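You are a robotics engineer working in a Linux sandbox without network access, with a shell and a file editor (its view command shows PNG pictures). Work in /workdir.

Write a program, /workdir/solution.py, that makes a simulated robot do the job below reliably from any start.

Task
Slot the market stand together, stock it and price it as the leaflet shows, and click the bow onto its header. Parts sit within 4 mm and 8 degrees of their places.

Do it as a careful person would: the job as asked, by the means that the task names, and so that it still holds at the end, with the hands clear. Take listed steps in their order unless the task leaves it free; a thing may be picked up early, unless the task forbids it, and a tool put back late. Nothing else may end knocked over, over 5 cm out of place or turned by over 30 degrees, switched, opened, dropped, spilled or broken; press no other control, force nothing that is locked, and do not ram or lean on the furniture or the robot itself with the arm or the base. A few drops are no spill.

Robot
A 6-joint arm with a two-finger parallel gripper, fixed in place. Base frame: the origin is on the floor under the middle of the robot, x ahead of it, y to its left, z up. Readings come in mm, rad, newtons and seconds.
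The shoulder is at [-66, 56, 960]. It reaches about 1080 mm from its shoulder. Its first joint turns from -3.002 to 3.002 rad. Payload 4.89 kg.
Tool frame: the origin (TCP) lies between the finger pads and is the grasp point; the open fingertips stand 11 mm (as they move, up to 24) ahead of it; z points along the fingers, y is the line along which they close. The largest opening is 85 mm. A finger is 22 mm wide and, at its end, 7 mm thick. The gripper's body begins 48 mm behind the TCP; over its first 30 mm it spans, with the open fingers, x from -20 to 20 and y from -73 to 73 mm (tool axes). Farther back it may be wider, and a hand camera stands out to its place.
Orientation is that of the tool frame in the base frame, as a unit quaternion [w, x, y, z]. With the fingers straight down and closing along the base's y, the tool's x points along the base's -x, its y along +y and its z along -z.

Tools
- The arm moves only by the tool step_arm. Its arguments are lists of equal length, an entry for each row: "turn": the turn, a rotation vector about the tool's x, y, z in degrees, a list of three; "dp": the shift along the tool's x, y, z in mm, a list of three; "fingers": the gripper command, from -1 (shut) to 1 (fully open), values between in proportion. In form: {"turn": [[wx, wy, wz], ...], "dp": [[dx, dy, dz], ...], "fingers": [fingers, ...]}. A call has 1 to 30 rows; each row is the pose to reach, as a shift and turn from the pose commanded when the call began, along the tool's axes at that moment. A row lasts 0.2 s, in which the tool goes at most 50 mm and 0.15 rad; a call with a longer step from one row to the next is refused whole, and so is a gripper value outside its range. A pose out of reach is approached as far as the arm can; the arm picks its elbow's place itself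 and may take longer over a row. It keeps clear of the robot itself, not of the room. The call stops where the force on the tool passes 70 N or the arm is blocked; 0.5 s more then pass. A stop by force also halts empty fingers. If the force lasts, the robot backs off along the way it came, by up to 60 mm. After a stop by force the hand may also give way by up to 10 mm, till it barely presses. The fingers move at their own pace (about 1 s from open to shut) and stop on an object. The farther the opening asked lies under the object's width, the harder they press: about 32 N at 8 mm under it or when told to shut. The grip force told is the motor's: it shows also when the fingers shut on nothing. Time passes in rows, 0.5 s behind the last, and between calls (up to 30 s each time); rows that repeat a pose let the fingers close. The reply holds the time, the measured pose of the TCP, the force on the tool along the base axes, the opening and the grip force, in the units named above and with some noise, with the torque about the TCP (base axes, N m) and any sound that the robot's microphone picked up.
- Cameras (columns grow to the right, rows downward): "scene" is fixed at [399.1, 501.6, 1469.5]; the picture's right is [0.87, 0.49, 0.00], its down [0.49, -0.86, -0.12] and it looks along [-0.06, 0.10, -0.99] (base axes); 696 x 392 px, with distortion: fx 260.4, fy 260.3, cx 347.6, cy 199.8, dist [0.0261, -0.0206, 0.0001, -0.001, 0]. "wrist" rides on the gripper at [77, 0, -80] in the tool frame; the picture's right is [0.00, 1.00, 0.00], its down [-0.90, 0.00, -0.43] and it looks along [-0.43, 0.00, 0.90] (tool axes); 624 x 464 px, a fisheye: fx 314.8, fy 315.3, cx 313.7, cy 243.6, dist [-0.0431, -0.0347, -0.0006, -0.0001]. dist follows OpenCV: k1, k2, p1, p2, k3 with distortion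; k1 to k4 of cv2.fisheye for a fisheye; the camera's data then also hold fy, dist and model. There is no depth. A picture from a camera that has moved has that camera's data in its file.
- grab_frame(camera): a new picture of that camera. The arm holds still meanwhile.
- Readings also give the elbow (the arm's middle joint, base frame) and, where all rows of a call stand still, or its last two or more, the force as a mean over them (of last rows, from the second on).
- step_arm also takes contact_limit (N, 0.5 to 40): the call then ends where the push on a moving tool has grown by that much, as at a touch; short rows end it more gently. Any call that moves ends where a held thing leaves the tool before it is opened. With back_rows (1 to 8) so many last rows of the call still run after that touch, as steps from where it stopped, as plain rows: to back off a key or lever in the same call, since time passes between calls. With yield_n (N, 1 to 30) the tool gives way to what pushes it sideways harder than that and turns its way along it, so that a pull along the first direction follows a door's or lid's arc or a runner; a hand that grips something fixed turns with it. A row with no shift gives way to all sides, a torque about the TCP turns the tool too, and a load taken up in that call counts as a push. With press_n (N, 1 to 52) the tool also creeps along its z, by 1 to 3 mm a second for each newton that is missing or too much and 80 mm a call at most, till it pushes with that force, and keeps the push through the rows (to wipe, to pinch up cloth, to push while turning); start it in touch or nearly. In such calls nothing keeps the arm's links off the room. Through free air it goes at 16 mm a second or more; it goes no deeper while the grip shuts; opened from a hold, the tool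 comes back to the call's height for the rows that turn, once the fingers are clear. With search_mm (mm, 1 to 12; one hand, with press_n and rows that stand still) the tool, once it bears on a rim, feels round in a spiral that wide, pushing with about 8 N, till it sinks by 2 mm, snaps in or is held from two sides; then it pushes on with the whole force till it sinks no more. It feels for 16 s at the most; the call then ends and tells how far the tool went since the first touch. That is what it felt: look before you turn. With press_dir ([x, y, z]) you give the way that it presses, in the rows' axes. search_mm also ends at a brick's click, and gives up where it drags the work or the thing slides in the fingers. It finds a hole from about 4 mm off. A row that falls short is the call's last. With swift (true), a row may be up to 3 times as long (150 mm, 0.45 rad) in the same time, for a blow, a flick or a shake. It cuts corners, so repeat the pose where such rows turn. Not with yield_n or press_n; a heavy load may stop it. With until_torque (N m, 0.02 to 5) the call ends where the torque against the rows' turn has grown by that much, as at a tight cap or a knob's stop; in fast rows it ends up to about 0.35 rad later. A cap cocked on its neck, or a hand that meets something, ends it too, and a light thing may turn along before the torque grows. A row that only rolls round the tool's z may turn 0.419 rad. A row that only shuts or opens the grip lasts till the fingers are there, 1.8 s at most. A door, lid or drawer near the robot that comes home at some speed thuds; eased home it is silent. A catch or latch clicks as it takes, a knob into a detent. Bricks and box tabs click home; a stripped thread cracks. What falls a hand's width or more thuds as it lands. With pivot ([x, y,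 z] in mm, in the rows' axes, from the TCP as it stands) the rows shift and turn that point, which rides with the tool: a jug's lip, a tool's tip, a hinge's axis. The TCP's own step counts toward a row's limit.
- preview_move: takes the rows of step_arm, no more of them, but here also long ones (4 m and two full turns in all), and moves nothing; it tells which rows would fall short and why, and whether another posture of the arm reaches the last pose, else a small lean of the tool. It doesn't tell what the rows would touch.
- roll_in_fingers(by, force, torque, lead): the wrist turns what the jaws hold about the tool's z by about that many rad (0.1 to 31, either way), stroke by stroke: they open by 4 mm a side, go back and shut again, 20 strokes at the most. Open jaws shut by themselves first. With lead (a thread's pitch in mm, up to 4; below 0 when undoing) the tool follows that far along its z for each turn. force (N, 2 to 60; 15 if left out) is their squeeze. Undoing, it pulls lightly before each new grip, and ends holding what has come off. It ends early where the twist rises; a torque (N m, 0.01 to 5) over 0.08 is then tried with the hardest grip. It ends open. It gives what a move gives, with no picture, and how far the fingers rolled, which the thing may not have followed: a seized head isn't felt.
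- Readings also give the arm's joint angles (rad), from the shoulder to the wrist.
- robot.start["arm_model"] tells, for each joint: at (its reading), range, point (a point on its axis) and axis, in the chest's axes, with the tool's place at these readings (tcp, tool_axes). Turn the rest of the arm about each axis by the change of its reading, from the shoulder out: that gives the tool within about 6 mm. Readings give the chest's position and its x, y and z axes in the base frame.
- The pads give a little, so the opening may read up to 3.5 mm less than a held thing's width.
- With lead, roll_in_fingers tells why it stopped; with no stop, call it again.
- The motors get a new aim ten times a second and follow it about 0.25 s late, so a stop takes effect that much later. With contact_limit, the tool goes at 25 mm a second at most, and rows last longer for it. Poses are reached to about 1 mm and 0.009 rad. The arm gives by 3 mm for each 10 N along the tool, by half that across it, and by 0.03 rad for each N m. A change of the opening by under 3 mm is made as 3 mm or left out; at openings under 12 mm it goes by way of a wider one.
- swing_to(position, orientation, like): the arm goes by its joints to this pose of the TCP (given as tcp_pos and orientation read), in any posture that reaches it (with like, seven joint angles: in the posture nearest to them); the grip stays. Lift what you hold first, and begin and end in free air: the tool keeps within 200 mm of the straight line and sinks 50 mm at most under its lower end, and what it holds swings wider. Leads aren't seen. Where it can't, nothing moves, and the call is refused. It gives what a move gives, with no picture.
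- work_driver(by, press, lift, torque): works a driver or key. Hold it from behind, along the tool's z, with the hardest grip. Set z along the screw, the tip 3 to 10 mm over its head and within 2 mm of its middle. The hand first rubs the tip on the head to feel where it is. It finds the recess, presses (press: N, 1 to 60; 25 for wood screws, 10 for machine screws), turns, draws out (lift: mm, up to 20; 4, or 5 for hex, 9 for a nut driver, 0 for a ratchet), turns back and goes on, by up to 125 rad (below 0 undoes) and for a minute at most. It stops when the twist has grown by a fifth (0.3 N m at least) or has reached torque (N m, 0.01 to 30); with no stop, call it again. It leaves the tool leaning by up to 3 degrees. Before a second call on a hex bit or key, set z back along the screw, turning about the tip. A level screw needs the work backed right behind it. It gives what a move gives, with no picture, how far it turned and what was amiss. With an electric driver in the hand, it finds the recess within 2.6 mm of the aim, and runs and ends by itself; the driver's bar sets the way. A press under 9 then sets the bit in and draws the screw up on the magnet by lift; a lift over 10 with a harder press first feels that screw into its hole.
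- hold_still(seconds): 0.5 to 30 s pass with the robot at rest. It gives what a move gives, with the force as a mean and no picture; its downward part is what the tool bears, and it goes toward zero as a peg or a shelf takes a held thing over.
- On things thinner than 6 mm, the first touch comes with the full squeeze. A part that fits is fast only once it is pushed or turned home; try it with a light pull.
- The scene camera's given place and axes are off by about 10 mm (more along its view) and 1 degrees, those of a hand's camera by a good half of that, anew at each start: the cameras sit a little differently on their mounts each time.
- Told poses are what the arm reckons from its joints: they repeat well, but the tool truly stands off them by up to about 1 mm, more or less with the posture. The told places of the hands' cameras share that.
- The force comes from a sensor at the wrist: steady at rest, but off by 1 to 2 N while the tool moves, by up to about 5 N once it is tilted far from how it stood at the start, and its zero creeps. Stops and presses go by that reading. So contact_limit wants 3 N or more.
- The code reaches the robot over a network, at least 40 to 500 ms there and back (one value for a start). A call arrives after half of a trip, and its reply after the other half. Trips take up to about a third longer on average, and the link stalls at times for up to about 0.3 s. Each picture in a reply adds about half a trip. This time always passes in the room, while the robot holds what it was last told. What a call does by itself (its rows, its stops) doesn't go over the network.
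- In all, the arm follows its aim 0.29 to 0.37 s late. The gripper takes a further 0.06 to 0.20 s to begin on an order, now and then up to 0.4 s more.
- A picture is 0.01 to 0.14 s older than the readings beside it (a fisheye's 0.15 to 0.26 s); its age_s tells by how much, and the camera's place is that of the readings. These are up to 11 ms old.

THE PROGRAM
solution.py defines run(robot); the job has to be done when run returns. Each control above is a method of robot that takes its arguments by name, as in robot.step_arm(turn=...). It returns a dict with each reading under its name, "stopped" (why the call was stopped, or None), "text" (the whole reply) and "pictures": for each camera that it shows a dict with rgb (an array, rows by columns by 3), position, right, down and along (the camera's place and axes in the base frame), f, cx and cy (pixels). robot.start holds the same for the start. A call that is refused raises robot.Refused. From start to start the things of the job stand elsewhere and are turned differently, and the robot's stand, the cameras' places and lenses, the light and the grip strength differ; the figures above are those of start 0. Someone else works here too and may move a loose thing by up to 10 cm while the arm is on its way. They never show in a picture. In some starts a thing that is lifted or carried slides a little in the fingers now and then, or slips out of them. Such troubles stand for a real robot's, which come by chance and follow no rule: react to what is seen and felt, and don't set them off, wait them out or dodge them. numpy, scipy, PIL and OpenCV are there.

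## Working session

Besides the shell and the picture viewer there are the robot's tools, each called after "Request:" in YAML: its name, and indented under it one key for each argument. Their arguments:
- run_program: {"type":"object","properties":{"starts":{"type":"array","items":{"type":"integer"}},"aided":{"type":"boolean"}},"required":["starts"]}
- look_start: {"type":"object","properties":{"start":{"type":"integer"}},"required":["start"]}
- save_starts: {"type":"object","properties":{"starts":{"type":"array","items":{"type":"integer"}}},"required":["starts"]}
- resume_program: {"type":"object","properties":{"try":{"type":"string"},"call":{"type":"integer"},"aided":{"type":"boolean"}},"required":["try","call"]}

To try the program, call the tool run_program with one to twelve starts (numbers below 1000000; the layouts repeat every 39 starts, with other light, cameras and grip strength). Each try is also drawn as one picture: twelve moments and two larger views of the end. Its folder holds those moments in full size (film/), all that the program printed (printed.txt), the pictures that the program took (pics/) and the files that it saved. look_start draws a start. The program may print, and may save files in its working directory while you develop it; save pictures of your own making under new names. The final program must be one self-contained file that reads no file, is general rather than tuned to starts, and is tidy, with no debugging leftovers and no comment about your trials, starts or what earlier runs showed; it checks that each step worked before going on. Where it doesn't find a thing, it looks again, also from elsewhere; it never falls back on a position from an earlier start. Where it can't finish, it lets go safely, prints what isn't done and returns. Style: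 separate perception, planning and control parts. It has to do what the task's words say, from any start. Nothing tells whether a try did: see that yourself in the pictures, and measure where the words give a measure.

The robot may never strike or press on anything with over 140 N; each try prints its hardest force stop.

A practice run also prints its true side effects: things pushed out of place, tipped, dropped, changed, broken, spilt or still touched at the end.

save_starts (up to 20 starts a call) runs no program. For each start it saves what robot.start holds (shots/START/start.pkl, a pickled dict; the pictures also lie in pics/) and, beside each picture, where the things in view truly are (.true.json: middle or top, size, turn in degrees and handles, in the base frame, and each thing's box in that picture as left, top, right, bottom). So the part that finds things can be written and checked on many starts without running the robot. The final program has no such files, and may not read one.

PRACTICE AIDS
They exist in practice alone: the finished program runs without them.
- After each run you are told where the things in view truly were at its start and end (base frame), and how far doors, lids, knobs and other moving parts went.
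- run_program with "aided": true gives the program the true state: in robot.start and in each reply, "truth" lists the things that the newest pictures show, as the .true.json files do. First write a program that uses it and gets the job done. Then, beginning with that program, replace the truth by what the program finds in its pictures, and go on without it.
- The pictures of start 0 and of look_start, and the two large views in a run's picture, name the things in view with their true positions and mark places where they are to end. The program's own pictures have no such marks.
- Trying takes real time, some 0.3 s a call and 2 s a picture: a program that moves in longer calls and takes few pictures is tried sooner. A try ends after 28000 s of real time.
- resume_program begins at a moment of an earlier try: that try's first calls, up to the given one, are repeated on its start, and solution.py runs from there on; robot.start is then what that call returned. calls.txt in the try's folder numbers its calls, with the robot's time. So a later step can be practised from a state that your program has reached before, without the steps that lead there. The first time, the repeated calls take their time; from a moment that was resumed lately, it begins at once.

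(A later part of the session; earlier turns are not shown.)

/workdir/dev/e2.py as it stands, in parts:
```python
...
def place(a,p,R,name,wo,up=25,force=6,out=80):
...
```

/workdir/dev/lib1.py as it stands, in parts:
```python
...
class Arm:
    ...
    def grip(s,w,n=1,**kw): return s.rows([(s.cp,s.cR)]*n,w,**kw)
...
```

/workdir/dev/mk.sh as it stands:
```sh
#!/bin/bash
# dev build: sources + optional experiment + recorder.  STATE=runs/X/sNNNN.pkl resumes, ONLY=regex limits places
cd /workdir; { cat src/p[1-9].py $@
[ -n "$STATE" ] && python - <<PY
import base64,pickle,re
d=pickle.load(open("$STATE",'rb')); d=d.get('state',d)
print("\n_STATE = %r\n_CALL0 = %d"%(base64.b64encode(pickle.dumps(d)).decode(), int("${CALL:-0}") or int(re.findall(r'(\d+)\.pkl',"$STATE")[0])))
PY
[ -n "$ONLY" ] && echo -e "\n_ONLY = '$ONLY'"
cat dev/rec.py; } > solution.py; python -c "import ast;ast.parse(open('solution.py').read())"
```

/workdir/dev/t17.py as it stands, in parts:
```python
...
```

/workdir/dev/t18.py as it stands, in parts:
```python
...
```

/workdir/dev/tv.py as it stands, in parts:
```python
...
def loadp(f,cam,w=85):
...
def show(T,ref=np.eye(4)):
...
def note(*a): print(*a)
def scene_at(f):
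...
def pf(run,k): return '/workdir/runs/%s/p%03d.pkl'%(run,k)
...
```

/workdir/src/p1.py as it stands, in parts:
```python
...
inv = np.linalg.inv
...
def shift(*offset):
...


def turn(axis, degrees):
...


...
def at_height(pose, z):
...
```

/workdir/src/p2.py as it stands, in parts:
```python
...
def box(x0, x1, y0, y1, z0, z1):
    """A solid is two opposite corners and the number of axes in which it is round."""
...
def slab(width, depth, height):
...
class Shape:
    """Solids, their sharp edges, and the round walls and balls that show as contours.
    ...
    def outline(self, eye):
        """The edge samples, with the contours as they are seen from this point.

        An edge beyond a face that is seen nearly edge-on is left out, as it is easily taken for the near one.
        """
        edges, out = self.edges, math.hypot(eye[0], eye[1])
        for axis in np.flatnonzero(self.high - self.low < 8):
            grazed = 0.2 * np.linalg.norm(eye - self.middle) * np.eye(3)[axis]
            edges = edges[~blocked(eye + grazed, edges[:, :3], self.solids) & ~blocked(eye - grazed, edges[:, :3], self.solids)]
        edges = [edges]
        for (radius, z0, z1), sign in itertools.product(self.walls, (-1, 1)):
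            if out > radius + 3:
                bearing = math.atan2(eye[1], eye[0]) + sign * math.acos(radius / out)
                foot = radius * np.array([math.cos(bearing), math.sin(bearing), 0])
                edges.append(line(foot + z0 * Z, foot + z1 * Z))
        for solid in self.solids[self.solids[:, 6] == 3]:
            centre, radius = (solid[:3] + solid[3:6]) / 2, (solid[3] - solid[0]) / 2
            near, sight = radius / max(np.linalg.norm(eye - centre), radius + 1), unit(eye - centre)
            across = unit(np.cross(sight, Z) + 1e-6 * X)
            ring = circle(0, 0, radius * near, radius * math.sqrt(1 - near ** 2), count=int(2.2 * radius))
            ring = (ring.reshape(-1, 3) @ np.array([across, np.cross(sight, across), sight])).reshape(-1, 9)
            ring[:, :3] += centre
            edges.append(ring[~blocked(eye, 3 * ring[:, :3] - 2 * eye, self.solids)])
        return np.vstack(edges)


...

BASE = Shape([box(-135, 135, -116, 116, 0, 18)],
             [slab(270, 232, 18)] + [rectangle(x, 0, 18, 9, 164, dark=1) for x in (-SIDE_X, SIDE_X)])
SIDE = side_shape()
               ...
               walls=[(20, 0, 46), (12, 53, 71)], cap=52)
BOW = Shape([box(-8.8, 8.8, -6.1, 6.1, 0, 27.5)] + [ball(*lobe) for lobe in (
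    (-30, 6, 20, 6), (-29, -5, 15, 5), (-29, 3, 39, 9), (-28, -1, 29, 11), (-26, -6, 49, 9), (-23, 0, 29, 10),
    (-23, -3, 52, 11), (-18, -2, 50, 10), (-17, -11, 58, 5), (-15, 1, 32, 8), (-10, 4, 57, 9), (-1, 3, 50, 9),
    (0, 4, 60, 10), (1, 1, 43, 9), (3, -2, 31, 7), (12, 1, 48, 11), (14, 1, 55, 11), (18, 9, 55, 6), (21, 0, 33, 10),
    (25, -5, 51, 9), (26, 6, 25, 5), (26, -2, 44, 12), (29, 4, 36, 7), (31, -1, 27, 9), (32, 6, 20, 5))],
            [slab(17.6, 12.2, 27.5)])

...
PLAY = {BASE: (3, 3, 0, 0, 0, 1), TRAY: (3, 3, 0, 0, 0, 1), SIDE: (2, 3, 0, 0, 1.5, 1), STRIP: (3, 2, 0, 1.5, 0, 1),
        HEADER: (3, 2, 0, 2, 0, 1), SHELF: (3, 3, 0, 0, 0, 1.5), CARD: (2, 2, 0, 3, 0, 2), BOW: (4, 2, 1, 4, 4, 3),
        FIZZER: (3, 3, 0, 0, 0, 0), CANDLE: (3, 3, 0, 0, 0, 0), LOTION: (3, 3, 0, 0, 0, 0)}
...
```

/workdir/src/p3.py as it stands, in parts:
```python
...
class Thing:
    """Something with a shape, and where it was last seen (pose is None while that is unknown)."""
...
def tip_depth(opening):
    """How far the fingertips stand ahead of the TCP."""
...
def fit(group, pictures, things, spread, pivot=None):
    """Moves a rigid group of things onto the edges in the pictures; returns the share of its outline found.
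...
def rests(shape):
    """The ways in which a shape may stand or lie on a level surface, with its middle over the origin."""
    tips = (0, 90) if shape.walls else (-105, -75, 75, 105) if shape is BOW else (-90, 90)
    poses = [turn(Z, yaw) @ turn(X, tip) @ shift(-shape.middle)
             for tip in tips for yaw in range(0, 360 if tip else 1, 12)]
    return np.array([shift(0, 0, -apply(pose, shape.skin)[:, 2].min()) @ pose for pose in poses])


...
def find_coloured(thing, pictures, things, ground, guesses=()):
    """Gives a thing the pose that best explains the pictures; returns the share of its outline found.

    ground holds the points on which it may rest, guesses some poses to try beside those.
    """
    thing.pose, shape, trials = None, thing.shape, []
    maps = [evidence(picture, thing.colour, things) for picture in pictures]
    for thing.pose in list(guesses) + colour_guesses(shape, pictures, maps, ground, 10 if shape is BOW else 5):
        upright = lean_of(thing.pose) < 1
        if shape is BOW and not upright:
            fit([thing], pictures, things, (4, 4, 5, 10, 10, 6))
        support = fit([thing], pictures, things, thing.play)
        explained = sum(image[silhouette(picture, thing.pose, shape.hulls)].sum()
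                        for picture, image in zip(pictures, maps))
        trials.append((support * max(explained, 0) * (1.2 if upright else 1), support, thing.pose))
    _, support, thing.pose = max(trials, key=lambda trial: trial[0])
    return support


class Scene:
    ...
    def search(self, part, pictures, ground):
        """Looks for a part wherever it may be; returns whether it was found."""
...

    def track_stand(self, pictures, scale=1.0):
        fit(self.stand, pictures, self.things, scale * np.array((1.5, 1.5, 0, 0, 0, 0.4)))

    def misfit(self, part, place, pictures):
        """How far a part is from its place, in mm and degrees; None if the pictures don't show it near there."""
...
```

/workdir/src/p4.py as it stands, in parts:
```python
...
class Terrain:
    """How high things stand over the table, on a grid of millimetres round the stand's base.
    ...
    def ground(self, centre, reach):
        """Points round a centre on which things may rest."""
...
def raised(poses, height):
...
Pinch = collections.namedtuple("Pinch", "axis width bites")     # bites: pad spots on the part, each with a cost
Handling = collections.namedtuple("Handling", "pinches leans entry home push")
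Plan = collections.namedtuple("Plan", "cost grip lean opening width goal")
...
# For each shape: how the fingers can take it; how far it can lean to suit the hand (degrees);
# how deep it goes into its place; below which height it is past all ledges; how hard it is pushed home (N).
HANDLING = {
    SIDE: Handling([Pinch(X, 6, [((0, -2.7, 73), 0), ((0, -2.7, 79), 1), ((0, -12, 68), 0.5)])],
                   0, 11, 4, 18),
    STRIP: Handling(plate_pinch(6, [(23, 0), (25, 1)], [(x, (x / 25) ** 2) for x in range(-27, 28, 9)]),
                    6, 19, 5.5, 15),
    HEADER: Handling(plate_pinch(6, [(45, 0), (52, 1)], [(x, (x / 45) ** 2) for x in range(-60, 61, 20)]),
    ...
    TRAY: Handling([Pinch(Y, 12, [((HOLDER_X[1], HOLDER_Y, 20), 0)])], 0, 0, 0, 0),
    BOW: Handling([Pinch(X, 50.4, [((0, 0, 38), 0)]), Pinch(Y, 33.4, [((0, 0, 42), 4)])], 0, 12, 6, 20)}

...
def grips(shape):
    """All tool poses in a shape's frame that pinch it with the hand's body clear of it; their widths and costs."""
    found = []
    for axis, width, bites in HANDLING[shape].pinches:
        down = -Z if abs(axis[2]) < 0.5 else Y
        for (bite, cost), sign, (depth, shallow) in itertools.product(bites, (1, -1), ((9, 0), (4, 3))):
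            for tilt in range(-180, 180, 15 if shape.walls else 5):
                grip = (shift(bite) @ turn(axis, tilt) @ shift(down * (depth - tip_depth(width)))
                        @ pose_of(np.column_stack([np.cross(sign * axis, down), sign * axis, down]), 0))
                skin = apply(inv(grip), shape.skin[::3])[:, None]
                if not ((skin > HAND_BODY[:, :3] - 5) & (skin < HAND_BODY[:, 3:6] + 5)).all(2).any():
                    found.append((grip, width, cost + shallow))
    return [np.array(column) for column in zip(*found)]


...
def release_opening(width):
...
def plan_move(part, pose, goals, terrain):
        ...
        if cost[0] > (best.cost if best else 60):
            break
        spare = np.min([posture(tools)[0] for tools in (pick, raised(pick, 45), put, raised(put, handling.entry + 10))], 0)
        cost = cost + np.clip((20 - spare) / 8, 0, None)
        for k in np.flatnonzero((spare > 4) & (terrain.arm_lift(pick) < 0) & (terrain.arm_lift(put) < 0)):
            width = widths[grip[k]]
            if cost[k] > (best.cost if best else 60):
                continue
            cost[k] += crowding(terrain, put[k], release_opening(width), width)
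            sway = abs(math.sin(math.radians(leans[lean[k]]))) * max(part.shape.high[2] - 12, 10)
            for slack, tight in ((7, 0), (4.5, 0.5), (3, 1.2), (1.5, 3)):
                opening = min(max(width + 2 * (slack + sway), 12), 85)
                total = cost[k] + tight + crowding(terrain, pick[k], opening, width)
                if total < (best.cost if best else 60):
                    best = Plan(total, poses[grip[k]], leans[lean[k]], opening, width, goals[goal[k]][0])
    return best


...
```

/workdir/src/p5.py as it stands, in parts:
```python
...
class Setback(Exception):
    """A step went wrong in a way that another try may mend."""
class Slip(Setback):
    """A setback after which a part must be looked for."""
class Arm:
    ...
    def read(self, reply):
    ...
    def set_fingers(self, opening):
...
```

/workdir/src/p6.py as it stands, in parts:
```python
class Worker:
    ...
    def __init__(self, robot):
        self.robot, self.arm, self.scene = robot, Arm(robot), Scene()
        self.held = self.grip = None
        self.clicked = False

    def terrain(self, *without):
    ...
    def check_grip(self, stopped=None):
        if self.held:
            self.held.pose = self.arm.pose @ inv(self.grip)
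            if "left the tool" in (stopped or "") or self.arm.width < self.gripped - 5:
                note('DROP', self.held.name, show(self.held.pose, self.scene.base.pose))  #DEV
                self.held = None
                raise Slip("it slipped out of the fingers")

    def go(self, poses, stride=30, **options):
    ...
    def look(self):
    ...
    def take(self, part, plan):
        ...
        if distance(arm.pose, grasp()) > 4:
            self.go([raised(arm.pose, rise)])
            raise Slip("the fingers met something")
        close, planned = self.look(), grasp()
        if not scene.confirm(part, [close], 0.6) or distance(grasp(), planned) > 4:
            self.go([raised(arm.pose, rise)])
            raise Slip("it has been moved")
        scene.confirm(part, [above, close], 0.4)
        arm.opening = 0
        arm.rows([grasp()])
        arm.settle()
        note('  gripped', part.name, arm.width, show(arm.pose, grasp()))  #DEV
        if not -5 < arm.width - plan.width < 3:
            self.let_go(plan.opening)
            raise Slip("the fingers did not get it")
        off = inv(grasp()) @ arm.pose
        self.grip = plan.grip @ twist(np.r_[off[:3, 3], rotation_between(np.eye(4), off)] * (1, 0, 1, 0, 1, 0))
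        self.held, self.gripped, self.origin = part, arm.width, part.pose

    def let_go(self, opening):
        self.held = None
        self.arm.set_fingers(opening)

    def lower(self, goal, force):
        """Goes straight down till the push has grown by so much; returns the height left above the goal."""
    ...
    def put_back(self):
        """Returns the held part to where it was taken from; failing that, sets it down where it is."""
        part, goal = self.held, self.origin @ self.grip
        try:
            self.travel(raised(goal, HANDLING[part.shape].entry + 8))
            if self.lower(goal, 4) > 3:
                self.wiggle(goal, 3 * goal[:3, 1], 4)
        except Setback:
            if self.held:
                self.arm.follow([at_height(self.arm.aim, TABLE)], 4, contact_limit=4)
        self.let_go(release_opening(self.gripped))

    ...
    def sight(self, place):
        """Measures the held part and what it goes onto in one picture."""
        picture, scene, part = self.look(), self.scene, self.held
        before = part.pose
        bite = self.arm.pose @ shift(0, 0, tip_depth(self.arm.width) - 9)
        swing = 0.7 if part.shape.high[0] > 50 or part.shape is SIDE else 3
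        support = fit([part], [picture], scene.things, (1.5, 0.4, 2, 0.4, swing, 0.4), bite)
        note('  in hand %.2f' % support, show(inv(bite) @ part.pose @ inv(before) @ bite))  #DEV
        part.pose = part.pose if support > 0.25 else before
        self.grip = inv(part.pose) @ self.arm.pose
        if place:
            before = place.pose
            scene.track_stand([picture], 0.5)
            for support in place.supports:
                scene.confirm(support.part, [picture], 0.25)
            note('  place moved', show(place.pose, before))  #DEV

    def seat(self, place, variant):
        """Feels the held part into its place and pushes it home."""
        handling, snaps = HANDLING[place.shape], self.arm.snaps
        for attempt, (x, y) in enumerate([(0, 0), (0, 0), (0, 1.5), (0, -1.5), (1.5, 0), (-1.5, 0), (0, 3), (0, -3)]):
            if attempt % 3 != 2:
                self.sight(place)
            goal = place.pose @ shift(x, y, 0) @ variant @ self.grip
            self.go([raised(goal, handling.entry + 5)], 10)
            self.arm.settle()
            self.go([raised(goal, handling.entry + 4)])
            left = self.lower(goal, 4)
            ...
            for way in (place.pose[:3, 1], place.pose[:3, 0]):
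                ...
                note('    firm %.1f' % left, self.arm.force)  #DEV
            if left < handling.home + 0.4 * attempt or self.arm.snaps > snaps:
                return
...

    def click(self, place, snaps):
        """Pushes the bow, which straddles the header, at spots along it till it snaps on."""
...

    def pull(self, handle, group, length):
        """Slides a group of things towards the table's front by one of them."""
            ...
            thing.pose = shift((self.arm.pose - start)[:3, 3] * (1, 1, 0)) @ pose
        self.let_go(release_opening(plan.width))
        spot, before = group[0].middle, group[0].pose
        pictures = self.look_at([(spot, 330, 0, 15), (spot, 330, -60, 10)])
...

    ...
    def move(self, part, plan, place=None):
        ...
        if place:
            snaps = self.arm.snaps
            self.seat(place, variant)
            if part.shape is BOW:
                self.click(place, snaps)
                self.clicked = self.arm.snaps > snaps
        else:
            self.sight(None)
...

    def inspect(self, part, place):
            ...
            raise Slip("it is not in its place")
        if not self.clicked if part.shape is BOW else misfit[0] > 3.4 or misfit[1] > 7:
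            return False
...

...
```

Request:
resume_program:
  try: "029_start1056"
  call: 577
  aided: false

```text
start 1056: the program ran to its end; ended at 952 s after 8 calls; force stops 0; side effects: stand bow is still touched; picture: runs/031_start1056/film.png
truly, at the start (base frame, mm): plywood stand base middle [444.0, 542.0, 769.0], turned -40.0 degrees; stepped side middle [559.0, 401.0, 884.0], turned -44.0 degrees; stepped side middle [585.0, 376.0, 884.0], turned -44.0 degrees; pink header board middle [770.0, 434.0, 799.0], turned -44.0 degrees; teal name strip middle [750.0, 413.0, 781.0], turned -44.0 degrees; white stand shelf middle [158.0, 708.0, 783.0], turned -49.0 degrees; pink bath fizzer middle [636.0, 265.0, 790.0], turned -44.0 degrees; blue bath fizzer middle [680.0, 221.0, 790.0], turned -44.0 degrees; yellow bath fizzer middle [591.0, 308.0, 790.0], turned -44.0 degrees; yellow price card middle [590.0, 232.0, 792.0], turned -44.0 degrees; white stand shelf middle [188.0, 789.0, 783.0], turned -48.0 degrees; green votive candle middle [726.0, 269.0, 793.0], turned -44.0 degrees; orange votive candle middle [637.0, 355.0, 793.0], turned -44.0 degrees; purple votive candle middle [682.0, 312.0, 793.0], turned -44.0 degrees; green price card middle [630.0, 192.0, 792.0], turned -44.0 degrees; white stand shelf middle [250.0, 846.0, 783.0], turned -48.0 degrees
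truly, at the end (base frame, mm): plywood stand base middle [444.0, 542.0, 769.0], turned -40.0 degrees; stepped side middle [358.0, 613.0, 883.0], turned -40.0 degrees; stepped side middle [530.0, 470.0, 883.0], turned -40.0 degrees; pink header board middle [511.0, 622.0, 992.0], turned -40.0 degrees; teal name strip middle [378.0, 462.0, 794.0], turned -39.0 degrees; white stand shelf middle [404.0, 493.0, 815.0], turned -40.0 degrees; pink bath fizzer middle [344.0, 542.0, 835.0], turned 21.0 degrees; blue bath fizzer middle [384.0, 509.0, 835.0], turned 21.0 degrees; yellow bath fizzer middle [424.0, 476.0, 835.0], turned 21.0 degrees; yellow price card middle [457.0, 434.0, 836.0], turned -40.0 degrees; white stand shelf middle [444.0, 541.0, 850.0], turned -40.0 degrees; green votive candle middle [384.0, 590.0, 872.0], turned -40.0 degrees; orange votive candle middle [424.0, 557.0, 872.0], turned -39.0 degrees; purple votive candle middle [463.0, 525.0, 872.0], turned -38.0 degrees; green price card middle [499.0, 485.0, 871.0], turned -39.0 degrees; white stand shelf middle [482.0, 589.0, 885.0], turned -39.0 degrees
calls 585 pics 3 cpu 0 time 951.3
```

```bash
cd /workdir && cat runs/031_start1056/log.txt; cut -c1-200 runs/031_start1056/steps.txt| sed 's/  */ /g'; S=2 W=500 python dev/t18.py 031_start1056 bow 0 0 1 2
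```

```text
   pic 0 call 579 t 944.7
50.4
   pic 1 call 582 t 948.0
50.4
   pic 2 call 585 t 951.3
50.0
578 944.7 rows 1 [0. 0. 0.] [0. 0. 0.] -1.0 -> [669.0, 107.1, 785.4] [-4.5, -1.9, 15.1] [0.22, -0.2, -0.09] 50.4 34.0 
580 946.9 rows 5 [ 13.2 -1.6 -21.2] [0. 0. 0.] -1.0 -> [669.1, 109.1, 805.0] [-1.4, -1.0, 0.9] [0.14, -0.11, -0.05] 50.4 34.0 
581 948.0 rows 1 [-0. 0. 0.] [0. 0. 0.] -1.0 -> [669.0, 109.1, 805.0] [-1.8, -1.6, 1.1] [0.21, -0.14, -0.04] 50.4 34.2 
583 950.2 rows 5 [ 15.8 -2. -25.4] [0. 0. 0.] -1.0 -> [668.8, 109.1, 834.9] [-1.4, -0.8, 1.0] [0.11, -0.1, -0.07] 50.0 33.5 
584 951.3 rows 1 [ 0. 0. -0.] [0. 0. 0.] -1.0 -> [668.9, 109.1, 835.0] [-1.4, -0.8, 1.2] [0.09, -0.08, -0.07] 50.0 34.0 
```

View /workdir/view/m.png

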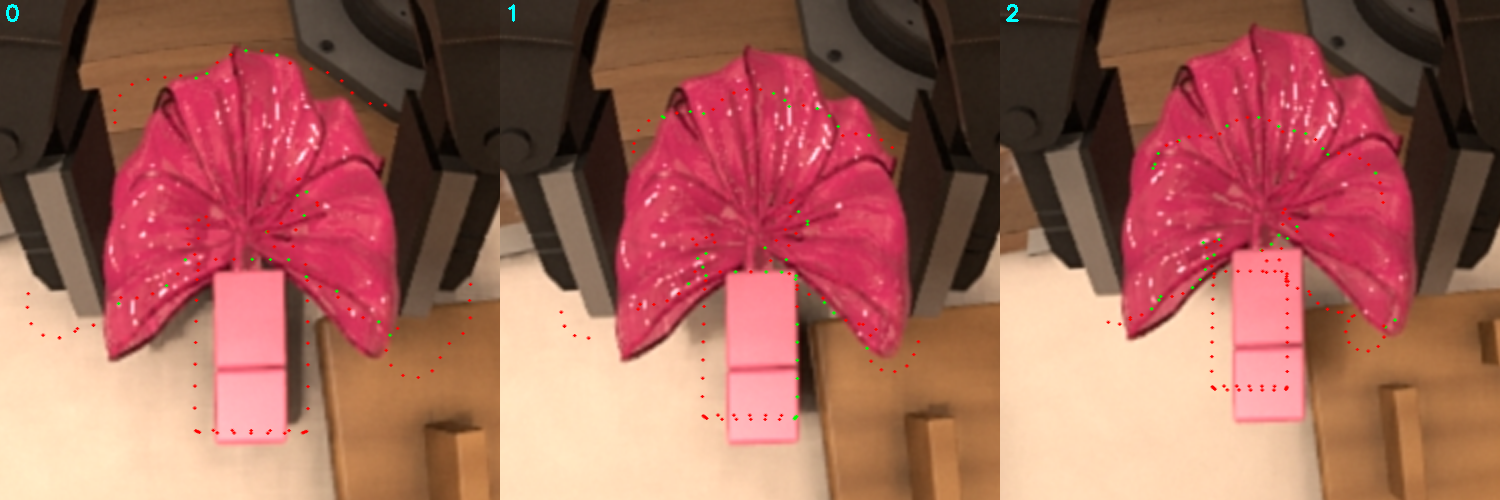

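```bash
cd /workdir && cat > dev/t19.py <<'EOF'
exec(open('/workdir/dev/tv.py').read())
run='030_start1056'; c=scene_at(pf(run,0)); bow=c.parts[-1]
clip=[slab(17.6,12.2,27.5),slab(17.6,12.2,11.5)]
CL=Shape([box(-8.8,8.8,-6.1,6.1,0,27.5)],clip); PLAY[CL]=PLAY[BOW]
P0=bow.pose; print(show(P0,c.tray.pose))
for ks in ([4,5,6],[11,12,13],[0,4,5,6],[1,2,3],[0,7,14]):
    ps=[loadp(pf(run,k),c.camera) for k in ks]
    for tip in (-10,0,15,30):
        t=Thing('clip',CL,None,P0@shift(0,0,14)@turn(X,tip)@shift(0,0,-14)); th=[x for x in c.things if x is not bow]+[t]
        s=fit([t],ps,th,(3,3,4,8,8,5)); s=fit([t],ps,th,(2,2,2,5,5,3))
        print(ks,tip,'%.2f'%s,show(t.pose,c.tray.pose))
EOF
python dev/t19.py; ls runs/023_start3 | head -30 | tr '\n' ' '; grep -h 'search bow' runs/02[3-9]*/log.txt | cut -c1-100 | head -30
```

```text
[ 161.8  -127.95   20.99] [96.17 -5.37 -9.45]
[4, 5, 6] -10 0.59 [ 162.22 -129.22   20.96] [95.2  -6.68 -9.46]
[4, 5, 6] 0 0.59 [ 162.22 -129.18   20.99] [95.43 -6.73 -9.38]
[4, 5, 6] 15 0.54 [ 161.64 -129.88   22.73] [104.5   -5.68  -6.99]
[4, 5, 6] 30 0.55 [ 161.78 -129.81   22.81] [105.52  -6.69  -6.84]
[11, 12, 13] -10 0.62 [ 163.34 -130.39   20.48] [95.13 -7.89 -9.7 ]
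[11, 12, 13] 0 0.62 [ 163.33 -130.4    20.5 ] [95.28 -7.86 -9.7 ]
[11, 12, 13] 15 0.60 [ 162.05 -131.24   22.59] [105.08  -3.23  -7.96]
[11, 12, 13] 30 0.58 [ 162.22 -131.01   22.61] [106.42  -4.1   -7.29]
[0, 4, 5, 6] -10 0.59 [ 162.03 -129.26   21.17] [95.28 -8.77 -6.19]
[0, 4, 5, 6] 0 0.60 [ 162.05 -129.24   21.19] [95.46 -8.87 -6.21]
[0, 4, 5, 6] 15 0.58 [ 162.13 -128.95   21.78] [98.4  -9.62 -6.18]
[0, 4, 5, 6] 30 0.58 [ 162.   -128.87   21.95] [99.75 -9.31 -5.65]
[1, 2, 3] -10 0.63 [ 162.53 -129.23   21.16] [94.48 -8.41 -7.99]
[1, 2, 3] 0 0.64 [ 162.53 -129.18   21.21] [94.92 -8.4  -7.96]
[1, 2, 3] 15 0.59 [ 161.7  -129.43   24.13] [111.31  -5.91  -5.93]
[1, 2, 3] 30 0.58 [ 162.11 -129.44   24.52] [113.91  -8.93  -5.47]
[0, 7, 14] -10 0.55 [ 162.08 -130.14   19.81] [85.95 -7.79 -5.21]
[0, 7, 14] 0 0.55 [ 162.07 -130.14   19.75] [86.   -7.44 -5.56]
[0, 7, 14] 15 0.52 [ 162.26 -129.54   24.57] [ 98.71 -10.11  -5.9 ]
[0, 7, 14] 30 0.53 [ 162.07 -129.47   24.33] [99.35 -8.8  -6.4 ]
calls.txt film film.png log.txt p000.pkl p001.pkl p002.pkl p003.pkl p004.pkl p005.pkl p006.pkl p007.pkl p008.pkl p009.pkl p010.pkl pics printed.txt solution.py   search bow 0.64 0.97 [ 123.7 -111.8   16.5] [ 0.7  0.3 89.4]
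  search bow 0.46 0.95 [ 160.1 -128.1   24.4] [101.4  -4.8  -6.3]
  search bow 0.60 0.99 [ 123.6 -111.6   16.3] [ 1.   0.1 89.2]
  search bow 0.56 0.97 [ 161.8 -127.9   21. ] [96.2 -5.4 -9.5]
  search bow 0.45 0.93 [ 160.4 -129.1   21.8] [100.1  -5.8  -2.6]
  search bow 0.45 0.95 [ 161.3 -128.2    4.6] [72.4 -4.4 -7.1]
  search bow 0.45 0.95 [ 160.  -129.8   22.3] [102.4   1.1  -3.2]
  search bow 0.43 0.97 [ 161.9 -128.7    8.1] [76.7 -4.6 -6.5]
  search bow 0.48 0.93 [ 158.9 -127.4   16.9] [91.3 -1.5 -2.5]
  search bow 0.44 0.97 [ 159.5 -132.4    0.2] [ -5.8 -93.3 150.2]
  search bow 0.52 0.99 [ 153.7 -126.6   13.9] [85.4 -1.6  1.1]
  search bow 0.50 0.97 [ 153.5 -126.7   14.6] [87.6 -0.8  0.6]
  search bow 0.48 0.97 [ 151.7 -125.8   13.5] [85.4  1.   3.8]
  search bow 0.50 0.98 [ 151.4 -125.6   15. ] [88.   2.   3.1]
  search bow 0.60 0.97 [ 123.7 -111.5   16.3] [ 0.9  0.2 89.5]
```

```bash
cd /workdir && cat > dev/ed.py <<'EOF'
def sub(f,a,b,n=1):
    f='/workdir/src/%s.py'%f; s=open(f).read(); assert s.count(a)>=1,(f,a); open(f,'w').write(s.replace(a,b) if n==0 else s.replace(a,b,n))
def between(f,a,b,new):
    f='/workdir/src/%s.py'%f; s=open(f).read(); i=s.index(a); j=len(s) if b is None else s.index(b,i); open(f,'w').write(s[:i]+new+s[j:])
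EOF
python - <<'EOF'
exec(open('/workdir/dev/ed.py').read())
sub('p2','count=int(2.2 * radius))','count=int(radius ** 2 / 10) + 3)')
sub('p2','''BASE = Shape(''','''def clip_shape(width=17.6):
    """The bow's clip; it narrows with the bow when that is squeezed."""
    return Shape([box(-width / 2, width / 2, -6.1, 6.1, 0, 27.5)], [slab(width, 12.2, 27.5), slab(width, 12.2, 11.5)])


BASE = Shape(''')
sub('p2','BOW = Shape([box(-8.8, 8.8, -6.1, 6.1, 0, 27.5)] + [','BOW = Shape(list(clip_shape().solids) + [')
sub('p2','            [slab(17.6, 12.2, 27.5)])','            [clip_shape().edges])')
sub('p2','BOW: (4, 2, 1, 4, 4, 3)','BOW: (2, 1.5, 0.5, 1, 1, 1)')
sub('p3','tips = (0, 90) if shape.walls else (-105, -75, 75, 105) if shape is BOW else (-90, 90)','tips = (0, 90) if shape.walls else (-90, 90)')
sub('p3','(4, 4, 5, 10, 10, 6))','(4, 4, 3, 5, 5, 6))')
sub('p4','"pinches leans entry home push")','"pinches leans entry home push give", defaults=[0])')
sub('p4','BOW: Handling([Pinch(X, 50.4, [((0, 0, 38), 0)]), Pinch(Y, 33.4, [((0, 0, 42), 4)])], 0, 12, 6, 20)}','BOW: Handling([Pinch(X, 78, [((0, 0, 38), 0)])], 0, 12, 6, 20, give=28)}')
sub('p4','''how hard it is pushed home (N).''','''how hard it is pushed home (N);
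# and how much it gives in the grip.''')
sub('p4','''    for axis, width, bites in HANDLING[shape].pinches:
''','''    for axis, width, bites in HANDLING[shape].pinches:
        width -= HANDLING[shape].give
''')
sub('p4','release_opening(width), width)','release_opening(width + handling.give), width)')
sub('p4','opening = min(max(width + 2 * (slack + sway), 12), 85)','opening = min(max(width + handling.give + 2 * (slack + sway), 12), 85)')
sub('p6','''        if not -5 < arm.width - plan.width < 3:''','''        if abs(arm.width + 1 - plan.width) > 4 + HANDLING[part.shape].give / 2:''')
sub('p6','''    def let_go(self, opening):
        self.held = None
        self.arm.set_fingers(opening)
''','''    def let_go(self, part):
        self.held = None
        self.arm.set_fingers(release_opening(self.arm.width + 1.5 * HANDLING[part.shape].give))
''')
sub('p6','self.let_go(plan.opening)','arm.set_fingers(plan.opening)')
sub('p6','self.let_go(release_opening(self.gripped))','self.let_go(part)')
sub('p6','''        self.let_go(release_opening(plan.width))
        spot, before''','''        self.let_go(handle)
        spot, before''')
sub('p6','self.let_go(release_opening(plan.width))','self.let_go(part)')
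between('p6','''        picture, scene, part = self.look(), self.scene, self.held''','''        self.grip = inv(part.pose) @ self.arm.pose
        if place''','''        picture, scene, part = self.look(), self.scene, self.held
        shape = clip_shape(17.6 * self.arm.width / 78) if part.shape is BOW else part.shape
        seen, others = Thing(part.name, shape, part.colour, part.pose), [t for t in scene.things if t is not part]
        bite = self.arm.pose @ shift(0, 0, tip_depth(self.arm.width) - 9)
        swing = 0.7 if part.shape.high[0] > 50 or part.shape is SIDE else 3
        support = fit([seen], [picture], others + [seen], (1.5, 0.4, 2, 0.4, swing, 0.4), bite)
        note('  in hand %.2f' % support, show(inv(bite) @ seen.pose @ inv(part.pose) @ bite))  #DEV
        part.pose = seen.pose if support > 0.25 else part.pose
''')
EOF
cat > dev/t20.py <<'EOF'
exec(open('/workdir/dev/tv.py').read())
run='030_start1056'; c=scene_at(pf(run,0)); bow=c.parts[-1]
for ks in ([1,2,3],[4,5,6],[8,9,10],[11,12,13],[18,19,20]):
    ps=[loadp(pf(run,k),c.camera) for k in ks]; spot=bow.middle
    c.search(bow,ps,Terrain(c.base,c.tray,c.things[:-1]).ground(spot,60))
EOF
python dev/t20.py; ALL=1 python dev/t9.py 0 15 20 31 38 5 12| grep 'bow\|layout'
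```

```text
  search bow 0.49 0.94 [ 162.35 -129.06   21.04] [94.74 -7.44 -8.26]
  search bow 0.50 0.97 [ 162.09 -129.14   20.92] [96.01 -6.78 -7.52]
  search bow 0.48 0.93 [ 163.96 -130.09   19.52] [ -12.43 -124.44  116.61]
  search bow 0.50 0.96 [ 163.52 -130.45   20.58] [ 95.15 -10.33  -9.26]
  search bow 0.51 0.97 [ 163.08 -130.42   21.  ] [96.43 -7.11 -8.57]
layout 0
   bow c0.2 [ 0. -2. 29.] lean 0 o85 (4,-9,64) (9,-1,8) route (52, 0) 0.1 0.3
layout 15
   bow c0.3 [ 0. -2. 29.] lean 0 o85 (5,-13,67) (14,-2,8) route (47, 1) 0.0 0.4
layout 20
   bow c0.3 [ 0. -2. 29.] lean 0 o85 (7,-13,60) (14,-1,5) route (51, 1) 0.0 0.4
layout 31
   bow c0.5 [ 0. -3. 30.] lean 0 o85 (7,-18,68) (19,-2,8) route (49, 1) 0.0 0.4
layout 38
   bow c0.3 [ 0. -2. 29.] lean 0 o85 (5,-13,66) (14,-1,5) route (51, 1) 0.0 0.4
layout 5
   bow c0.2 [ 0. -2. 29.] lean 0 o85 (3,-9,67) (9,-2,15) route (50, 0) 0.0 0.4
layout 12
   bow c0.1 [ 0.  0. 29.] lean 0 o85 (0,0,63) (0,0,13) route (48, 0) 0.0 0.3
```

```bash
cd /workdir && STATE=runs/029_start1056/s0567.pkl dev/mk.sh
```

```text
(no output)
```

Request:
resume_program:
  try: "029_start1056"
  call: 567
  aided: true

```text
start 1056: the program ran to its end; ended at 1327 s after 221 calls; force stops 0; side effects: stand bow on the floor; picture: runs/032_start1056/film.png
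truly, at the start (base frame, mm): plywood stand base middle [444.0, 542.0, 769.0], turned -40.0 degrees; stepped side middle [559.0, 401.0, 884.0], turned -44.0 degrees; stepped side middle [585.0, 376.0, 884.0], turned -44.0 degrees; pink header board middle [770.0, 434.0, 799.0], turned -44.0 degrees; teal name strip middle [750.0, 413.0, 781.0], turned -44.0 degrees; white stand shelf middle [158.0, 708.0, 783.0], turned -49.0 degrees; pink bath fizzer middle [636.0, 265.0, 790.0], turned -44.0 degrees; blue bath fizzer middle [680.0, 221.0, 790.0], turned -44.0 degrees; yellow bath fizzer middle [591.0, 308.0, 790.0], turned -44.0 degrees; yellow price card middle [590.0, 232.0, 792.0], turned -44.0 degrees; white stand shelf middle [188.0, 789.0, 783.0], turned -48.0 degrees; green votive candle middle [726.0, 269.0, 793.0], turned -44.0 degrees; orange votive candle middle [637.0, 355.0, 793.0], turned -44.0 degrees; purple votive candle middle [682.0, 312.0, 793.0], turned -44.0 degrees; green price card middle [630.0, 192.0, 792.0], turned -44.0 degrees; white stand shelf middle [250.0, 846.0, 783.0], turned -48.0 degrees
truly, at the end (base frame, mm): plywood stand base middle [444.0, 542.0, 769.0], turned -40.0 degrees; stepped side middle [358.0, 613.0, 883.0], turned -40.0 degrees; stepped side middle [530.0, 470.0, 883.0], turned -40.0 degrees; pink header board middle [511.0, 622.0, 992.0], turned -40.0 degrees; teal name strip middle [378.0, 462.0, 794.0], turned -39.0 degrees; white stand shelf middle [404.0, 493.0, 815.0], turned -40.0 degrees; pink bath fizzer middle [344.0, 542.0, 835.0], turned 21.0 degrees; blue bath fizzer middle [384.0, 509.0, 835.0], turned 21.0 degrees; yellow bath fizzer middle [424.0, 476.0, 835.0], turned 21.0 degrees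; yellow price card middle [457.0, 434.0, 836.0], turned -40.0 degrees; white stand shelf middle [444.0, 541.0, 850.0], turned -40.0 degrees; green votive candle middle [384.0, 590.0, 872.0], turned -40.0 degrees; orange votive candle middle [424.0, 557.0, 872.0], turned -39.0 degrees; purple votive candle middle [463.0, 525.0, 872.0], turned -38.0 degrees; green price card middle [499.0, 485.0, 871.0], turned -39.0 degrees; white stand shelf middle [482.0, 589.0, 885.0], turned -39.0 degrees
bow: it is not in its place
bow: it was not found
bow: it was not found
bow: it was not found
bow: it was not found
bow: it was not found
Not done: bow, as it would not go in.
calls 788 pics 49 cpu 37 time 1326.3
```

```bash
cd /workdir && cut -c1-130 runs/032_start1056/log.txt | head -50
```

```text
FILL bow after call 567
MOVE bow cost 3.9 [ 0. -8. 35.] 0.0 85 [70. -0.  0.]
   pic 0 call 571 t 934.8
  confirm bow 0.62 1.0 [-0.6  0.5  0.8] [ 1.2  0.4 -1.5]
   pic 1 call 575 t 939.4
  confirm bow 0.55 1.0 [-0.1 -2.1  0.8] [-2.5  0.5 -0. ]
  confirm bow 0.59 1.0 [-0.  -0.9  0.1] [-1.   0.  -0.1]
  gripped bow 50.4 [ 0.3 -0.1 -2.5] [0.1 0.1 0. ]
   pic 2 call 584 t 963.5
  in hand 0.25 [ 3.3 -0.   2.4] [ 0.   1.4 -0. ]
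  confirm header 0.36 0.88 [-0.   0.2 -0. ] [ 0.1 -0.   0.1]
  place moved [ 0.1  0.1 -0. ] [ 0.1 -0.   0. ]
  seat 0 left 3.0 [-2.4 -1.5  4.7]
    firm 2.9 [-3.2 -1.8  6.1]
    firm -0.3 [-2.4 -2.1 25.4] click 0
    firm -0.2 [-2.6 -2.  25. ] click 1.5
    firm -0.4 [-2.6 -2.4 24.6] click -1.5
    firm -0.5 [-2.5 -0.9 25.4] click 3
    firm -0.4 [-1.9 -1.9 25.5] click -3
    firm -0.5 [-2.6 -1.8 25.5] click 4.5
    firm -0.3 [-2.9 -1.5 25.7] click -4.5
!! call 605 1000.1 [500.0, 614.7, 1103.4] 85.2 heard: thud
   pic 3 call 608 t 1003.8
  misfit bow 0.18 0.13 [ 0.5 -2.  -1.5] [  1.    0.8 179.4]
SET bow it is not in its place
   pic 4 call 612 t 1008.7
   pic 5 call 616 t 1014.0
   pic 6 call 620 t 1020.7
  search bow 0.12 0.02 [-258.6   -9.6  111.5] [-44.9 -97.5  96.7]
   pic 7 call 624 t 1029.0
   pic 8 call 628 t 1035.0
   pic 9 call 632 t 1041.2
  search bow 0.17 0.02 [-331.8    7.7  111.2] [82.7 35.9 35.4]
   pic 10 call 636 t 1049.4
   pic 11 call 640 t 1055.9
   pic 12 call 644 t 1062.1
  search bow 0.11 0.00 [ 123.7 -112.2   16.3] [-0.1 -0.  90.1]
SET bow it was not found
   pic 13 call 648 t 1073.5
   pic 14 call 652 t 1078.7
   pic 15 call 656 t 1085.4
  search bow 0.07 0.00 [ 123.6 -112.5   16.3] [-0.   0.1 90. ]
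   pic 16 call 660 t 1095.3
   pic 17 call 664 t 1101.4
   pic 18 call 668 t 1107.4
  search bow 0.19 0.01 [-334.1    7.9  108.2] [79.8 37.5 41. ]
   pic 19 call 672 t 1115.2
   pic 20 call 676 t 1121.7
   pic 21 call 680 t 1127.9
  search bow 0.10 0.00 [ 123.5 -112.1   16.3] [ 0.  0. 90.]
```

```bash
cd /workdir; FIT= python dev/t17.py 032_start1056 header,bow 1 2 3; awk '$1>=576 && $1<=590' runs/032_start1056/steps.txt | cut -c1-190 | sed 's/  */ /g'
```

```text
576 941.6 rows 1 [-0. 0.5 0.3] [ 0.3 -3.5 -0.5] -1.0 -> [664.6, 105.2, 788.4] [-4.0, -1.8, 6.5] [0.18, -0.19, -0.05] 52.0 27.0 
577 942.7 rows 1 [ 0. 0. -0.] [0. 0. 0.] -1.0 -> [664.9, 105.0, 788.9] [-1.9, 0.5, 8.1] [-0.02, -0.12, -0.07] 50.4 36.2 
578 944.2 rows 3 [ 6.5 -1.3 -14.6] [0. 0. 0.] -1.0 -> [665.0, 105.8, 802.4] [-1.2, -0.8, 0.5] [0.14, -0.12, -0.06] 50.0 34.7 
579 945.9 rows 1 [ 3.6 -0.7 -8.1] [0. 0. 0.] -1.0 -> [664.8, 105.5, 810.5] [-1.2, -0.6, -0.1] [0.12, -0.15, -0.07] 50.0 35.0 
580 952.8 rows 30 [ 117.2 -223.5 51.4] [-15.9 13.7 -90.1] -1.0 -> [630.6, 360.6, 830.0] [-2.1, -0.8, 2.1] [0.04, -0.08, -0.12] 50.0 35.0 
581 959.6 rows 30 [ 257. 194.2 -137.4] [-25.2 -10. -87. ] -1.0 -> [520.0, 583.6, 1075.4] [-2.7, -1.8, 3.3] [-0.08, 0.1, -0.19] 50.0 35.4 
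582 962.4 rows 6 [ 1.8 31.5 11. ] [ -1.6 -3.1 -11.2] -1.0 -> [504.1, 613.4, 1074.3] [-1.9, -1.6, 4.2] [-0.2, 0.23, -0.13] 78.8 37.8 
583 963.5 rows 1 [ 0. -0. -0.] [0. 0. 0.] -1.0 -> [504.1, 613.4, 1074.3] [-2.4, -1.7, 4.2] [-0.19, 0.2, -0.16] 78.8 38.2 
585 965.0 rows 1 [-0.4 0. -1.8] [-0.1 -1.4 -0. ] -1.0 -> [503.9, 612.2, 1075.7] [-2.3, -1.6, 4.7] [-0.26, 0.28, -0.17] 78.8 37.7 
586 966.1 rows 1 [ 0. -0. -0.] [0. 0. 0.] -1.0 -> [503.9, 612.2, 1075.8] [-2.2, -1.6, 4.8] [-0.27, 0.29, -0.16] 78.8 37.9 
587 967.2 rows 1 [1. 0.2 0.1] [-0. -0.1 -0. ] -1.0 -> [502.6, 612.4, 1074.5] [-2.0, -1.5, 5.1] [-0.3, 0.32, -0.14] 78.8 38.0 
588 969.3 rows 6 [19.1 -0. 6.5] [0. 0. 0.] -1.0 {'contact_limit': 4} -> [502.1, 612.2, 1062.0] [-2.4, -1.5, 4.7] [-0.14, 0.19, -0.18] 78.8 37.8 stopped in row 6: the force on the tool chan
589 970.9 rows 3 [10.2 -0. 3.5] [0. 0. 0.] -1.0 {'contact_limit': 16} -> [502.1, 612.1, 1061.9] [-3.2, -1.8, 6.1] [-0.25, 0.26, -0.22] 78.8 38.3 stopped in row 3: the force on the tool cha
590 972.1 rows 2 [-2.4 0. -0.8] [0. 0. 0.] -1.0 -> [502.9, 612.1, 1064.2] [-2.2, -2.0, 3.9] [-0.18, 0.22, -0.11] 78.8 37.5 
```

View /workdir/view/m.png

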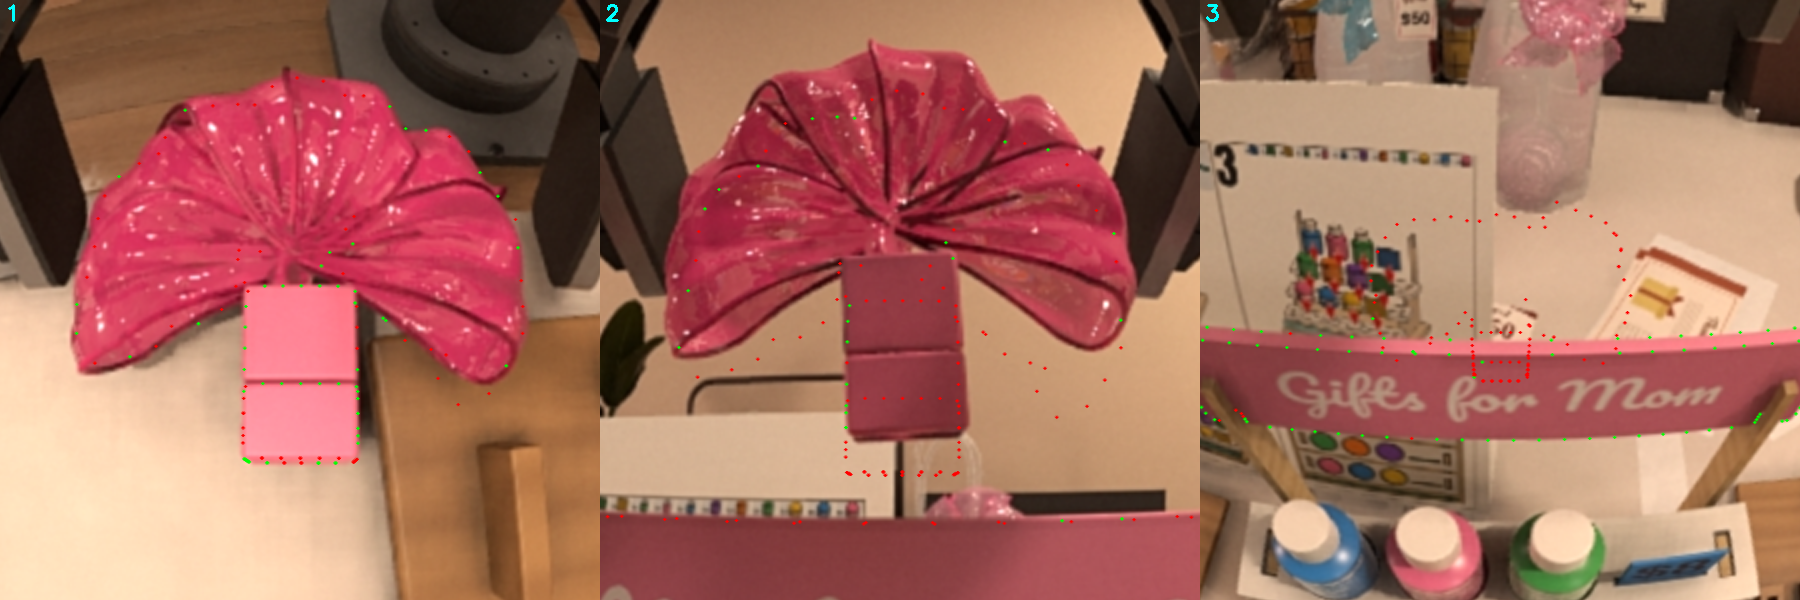

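```bash
cd /workdir && python - <<'EOF'
import glob,collections,re
d=collections.defaultdict(list)
for f in glob.glob('runs/02[89]*/log.txt'):
    for l in open(f):
        if l.startswith('MOVE'): n=l.split(' cost')[0].split()[-1]
        if 'in hand' in l: d[n].append(l.split()[2])
for k,v in d.items(): print(k,' '.join(sorted(v)))
EOF
cat > dev/t21.py <<'EOF'
exec(open('/workdir/dev/tv.py').read())
run='032_start1056'; c=scene_at(pf(run,2)); bow=c.parts[-1]; p=loadp(pf(run,2),c.camera); hd=c.places[-1].pose
P=p.hand@shift(0,0,tip_depth(78.8)-tip_depth(50))@inv(p.hand)@bow.pose; bite=p.hand@shift(0,0,tip_depth(78.8)-9)
print(show(bow.pose,hd),show(P,hd))
for sh in (clip_shape(),BOW):
  for P0 in (bow.pose,P):
    for k in (1,2,3):
        t=Thing('b',sh,'pink',P0); s=fit([t],[p],c.things[:-1]+[t],np.array((1.5,.4,2,.4,3,.4))*k,bite); print(k,'%.2f'%s,show(t.pose,hd))
EOF
python dev/t21.py
```

```text
side 0.60 0.60 0.65 0.65 0.66 0.69 0.72 0.75
strip 0.49 0.50 0.52 0.56 0.56 0.57 0.59 0.61 0.75 0.79 0.80 0.80 0.80 0.81
shelf 0.70 0.71 0.72 0.75 0.77 0.80
fizzer 0.55 0.57 0.57 0.60 0.61 0.66
candle 0.34 0.43 0.43 0.46 0.51 0.59
lotion 0.25 0.30 0.30 0.36 0.39 0.42
card 0.35 0.48 0.57 0.58 0.67 0.69
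header 0.69 0.73
bow 0.37 0.37 0.39 0.43
[ 0.51  1.22 19.1 ] [  0.11   0.08 179.85] [ 0.49 -6.14 21.8 ] [  0.11   0.08 179.85]
1 0.24 [ 0.36  1.02 14.72] [  0.18   3.16 179.84]
2 0.57 [ 0.58 -0.84 25.83] [  0.03  -6.85 179.75]
3 0.64 [ 1.08 -4.79 24.78] [ -0.83   2.03 179.7 ]
1 0.60 [ 0.95 -5.5  24.59] [ -0.21  -0.57 179.86]
2 0.68 [ 1.04 -5.94 24.84] [ -0.34  -3.13 179.85]
3 0.59 [ 1.06 -6.62 24.96] [ -0.37   0.35 179.72]
1 0.17 [ 0.53  1.07 16.41] [  0.13   1.89 179.85]
2 0.41 [ 0.19  2.62 25.9 ] [  0.02  -4.26 179.92]
3 0.48 [ 0.91 -3.91 24.94] [ -0.04  -2.26 179.74]
1 0.44 [ 0.83 -5.99 24.62] [ -0.15  -1.6  179.87]
2 0.51 [ 0.99 -5.11 24.68] [ -0.21  -0.08 179.89]
3 0.43 [ 1.61 -2.82 25.38] [ -1.54   5.61 179.45]
```

```bash
cd /workdir && python - <<'EOF'
exec(open('/workdir/dev/ed.py').read())
sub('p4','give=28)}','give=10)}')
sub('p4','# and how much it gives in the grip.','# and how far the fingers may squeeze it, if it is soft.')
sub('p6','''        if self.held:
            self.held.pose = self.arm.pose @ inv(self.grip)
            if "left the tool" in (stopped or "") or self.arm.width < self.gripped - 5:
                note('DROP', self.held.name, show(self.held.pose, self.scene.base.pose))  #DEV
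                self.held = None
                raise Slip("it slipped out of the fingers")
''','''        """Keeps the held part's pose up to date; the fingertips draw it along as their opening changes."""
        part, width = self.held, self.arm.width
        if part is None:
            return
        if "left the tool" in (stopped or "") or width < self.gripped - 5 - HANDLING[part.shape].give:
            part.pose, self.held = self.arm.pose @ inv(self.grip), None
            note('DROP', part.name, show(part.pose, self.scene.base.pose))  #DEV
            raise Slip("it slipped out of the fingers")
        self.grip, self.gripped = self.grip @ shift(0, 0, tip_depth(self.gripped) - tip_depth(width)), width
        part.pose = self.arm.pose @ inv(self.grip)
''')
sub('p6','''        arm.opening = 0
''','''        give = HANDLING[part.shape].give
        arm.opening = plan.width if give else 0
''')
sub('p6','if abs(arm.width + 1 - plan.width) > 4 + HANDLING[part.shape].give / 2:','if not -5 < arm.width - plan.width < 3 + give:')
sub('p6','self.arm.width + 1.5 * HANDLING[part.shape].give','self.arm.width + HANDLING[part.shape].give')
between('p6','''        picture, scene, part = self.look(), self.scene, self.held''','''        if place:
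            before = place.pose''','''        picture, scene, part = self.look(), self.scene, self.held
        if not scene.fit_in_hand(part, picture, self.arm.width):
            raise Setback("it does not show between the fingers")
        self.grip = inv(part.pose) @ self.arm.pose
''')
sub('p3','''    def track_stand(self''','''    def fit_in_hand(self, part, picture, opening):
        """Measures how a part has slid and swung between the pads; returns whether it shows there."""
        shape = clip_shape(17.6 * opening / 78) if part.shape is BOW else part.shape
        others, bite = [t for t in self.things if t is not part], picture.hand @ shift(0, 0, tip_depth(opening) - 9)
        swing, trials = 0.7 if part.shape.high.max() > 100 else 3, []
        for scale, doubt in ((1, 0), (3, 0.12)):
            seen = Thing(part.name, shape, part.colour, part.pose)
            spread = (1.5 * scale, 0.4, 2 * scale, 0.4, swing * scale, 0.4)
            trials.append((fit([seen], [picture], others + [seen], spread, bite) - doubt, seen.pose))
        support, pose = max(trials, key=lambda trial: trial[0])
        note('  in hand %.2f' % support, show(inv(bite) @ pose @ inv(part.pose) @ bite), '%.2f' % trials[1][0])  #DEV
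        part.pose = pose if support > 0.25 else part.pose
        return support > 0.3 or part.shape is not BOW

    def track_stand(self''')
between('p6','''            if left < handling.home + 0.4 * attempt or''','''    def pull(self''','''            if place.shape is not BOW and left < handling.home + 0.4 * attempt:
                return
            for along in (0, 1.5, -1.5) if place.shape is BOW and left < handling.home else ():
                if self.arm.snaps == snaps:
                    spot = shift(along * place.pose[:3, 0]) @ goal
                    self.go([at_height(self.arm.aim, goal[2, 3] + left + 2), raised(spot, left + 2)], 4)
                    self.lower(spot, handling.push + 6)
                    note('    firm %.1f' % (self.arm.pose[2, 3] - goal[2, 3]), self.arm.force, 'click', along)  #DEV
            if self.arm.snaps > snaps:
                return
            self.go([at_height(self.arm.aim, goal[2, 3] + handling.entry + 6)], 10)
        raise Setback("it does not go into its place")

''')
sub('p6','''            snaps = self.arm.snaps
            self.seat(place, variant)
            if part.shape is BOW:
                self.click(place, snaps)
                self.clicked = self.arm.snaps > snaps
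''','''            self.seat(place, variant)
''')
sub('p6','if not self.clicked if part.shape is BOW else misfit[0] > 3.4 or misfit[1] > 7:','if part.shape is not BOW and (misfit[0] > 3.4 or misfit[1] > 7):')
sub('p6',"\n        self.clicked = False","")
sub('p6','pushes it home."""','pushes it home; the bow is home once it has snapped."""')
EOF
STATE=runs/029_start1056/s0567.pkl dev/mk.sh
```

```text
(no output)
```

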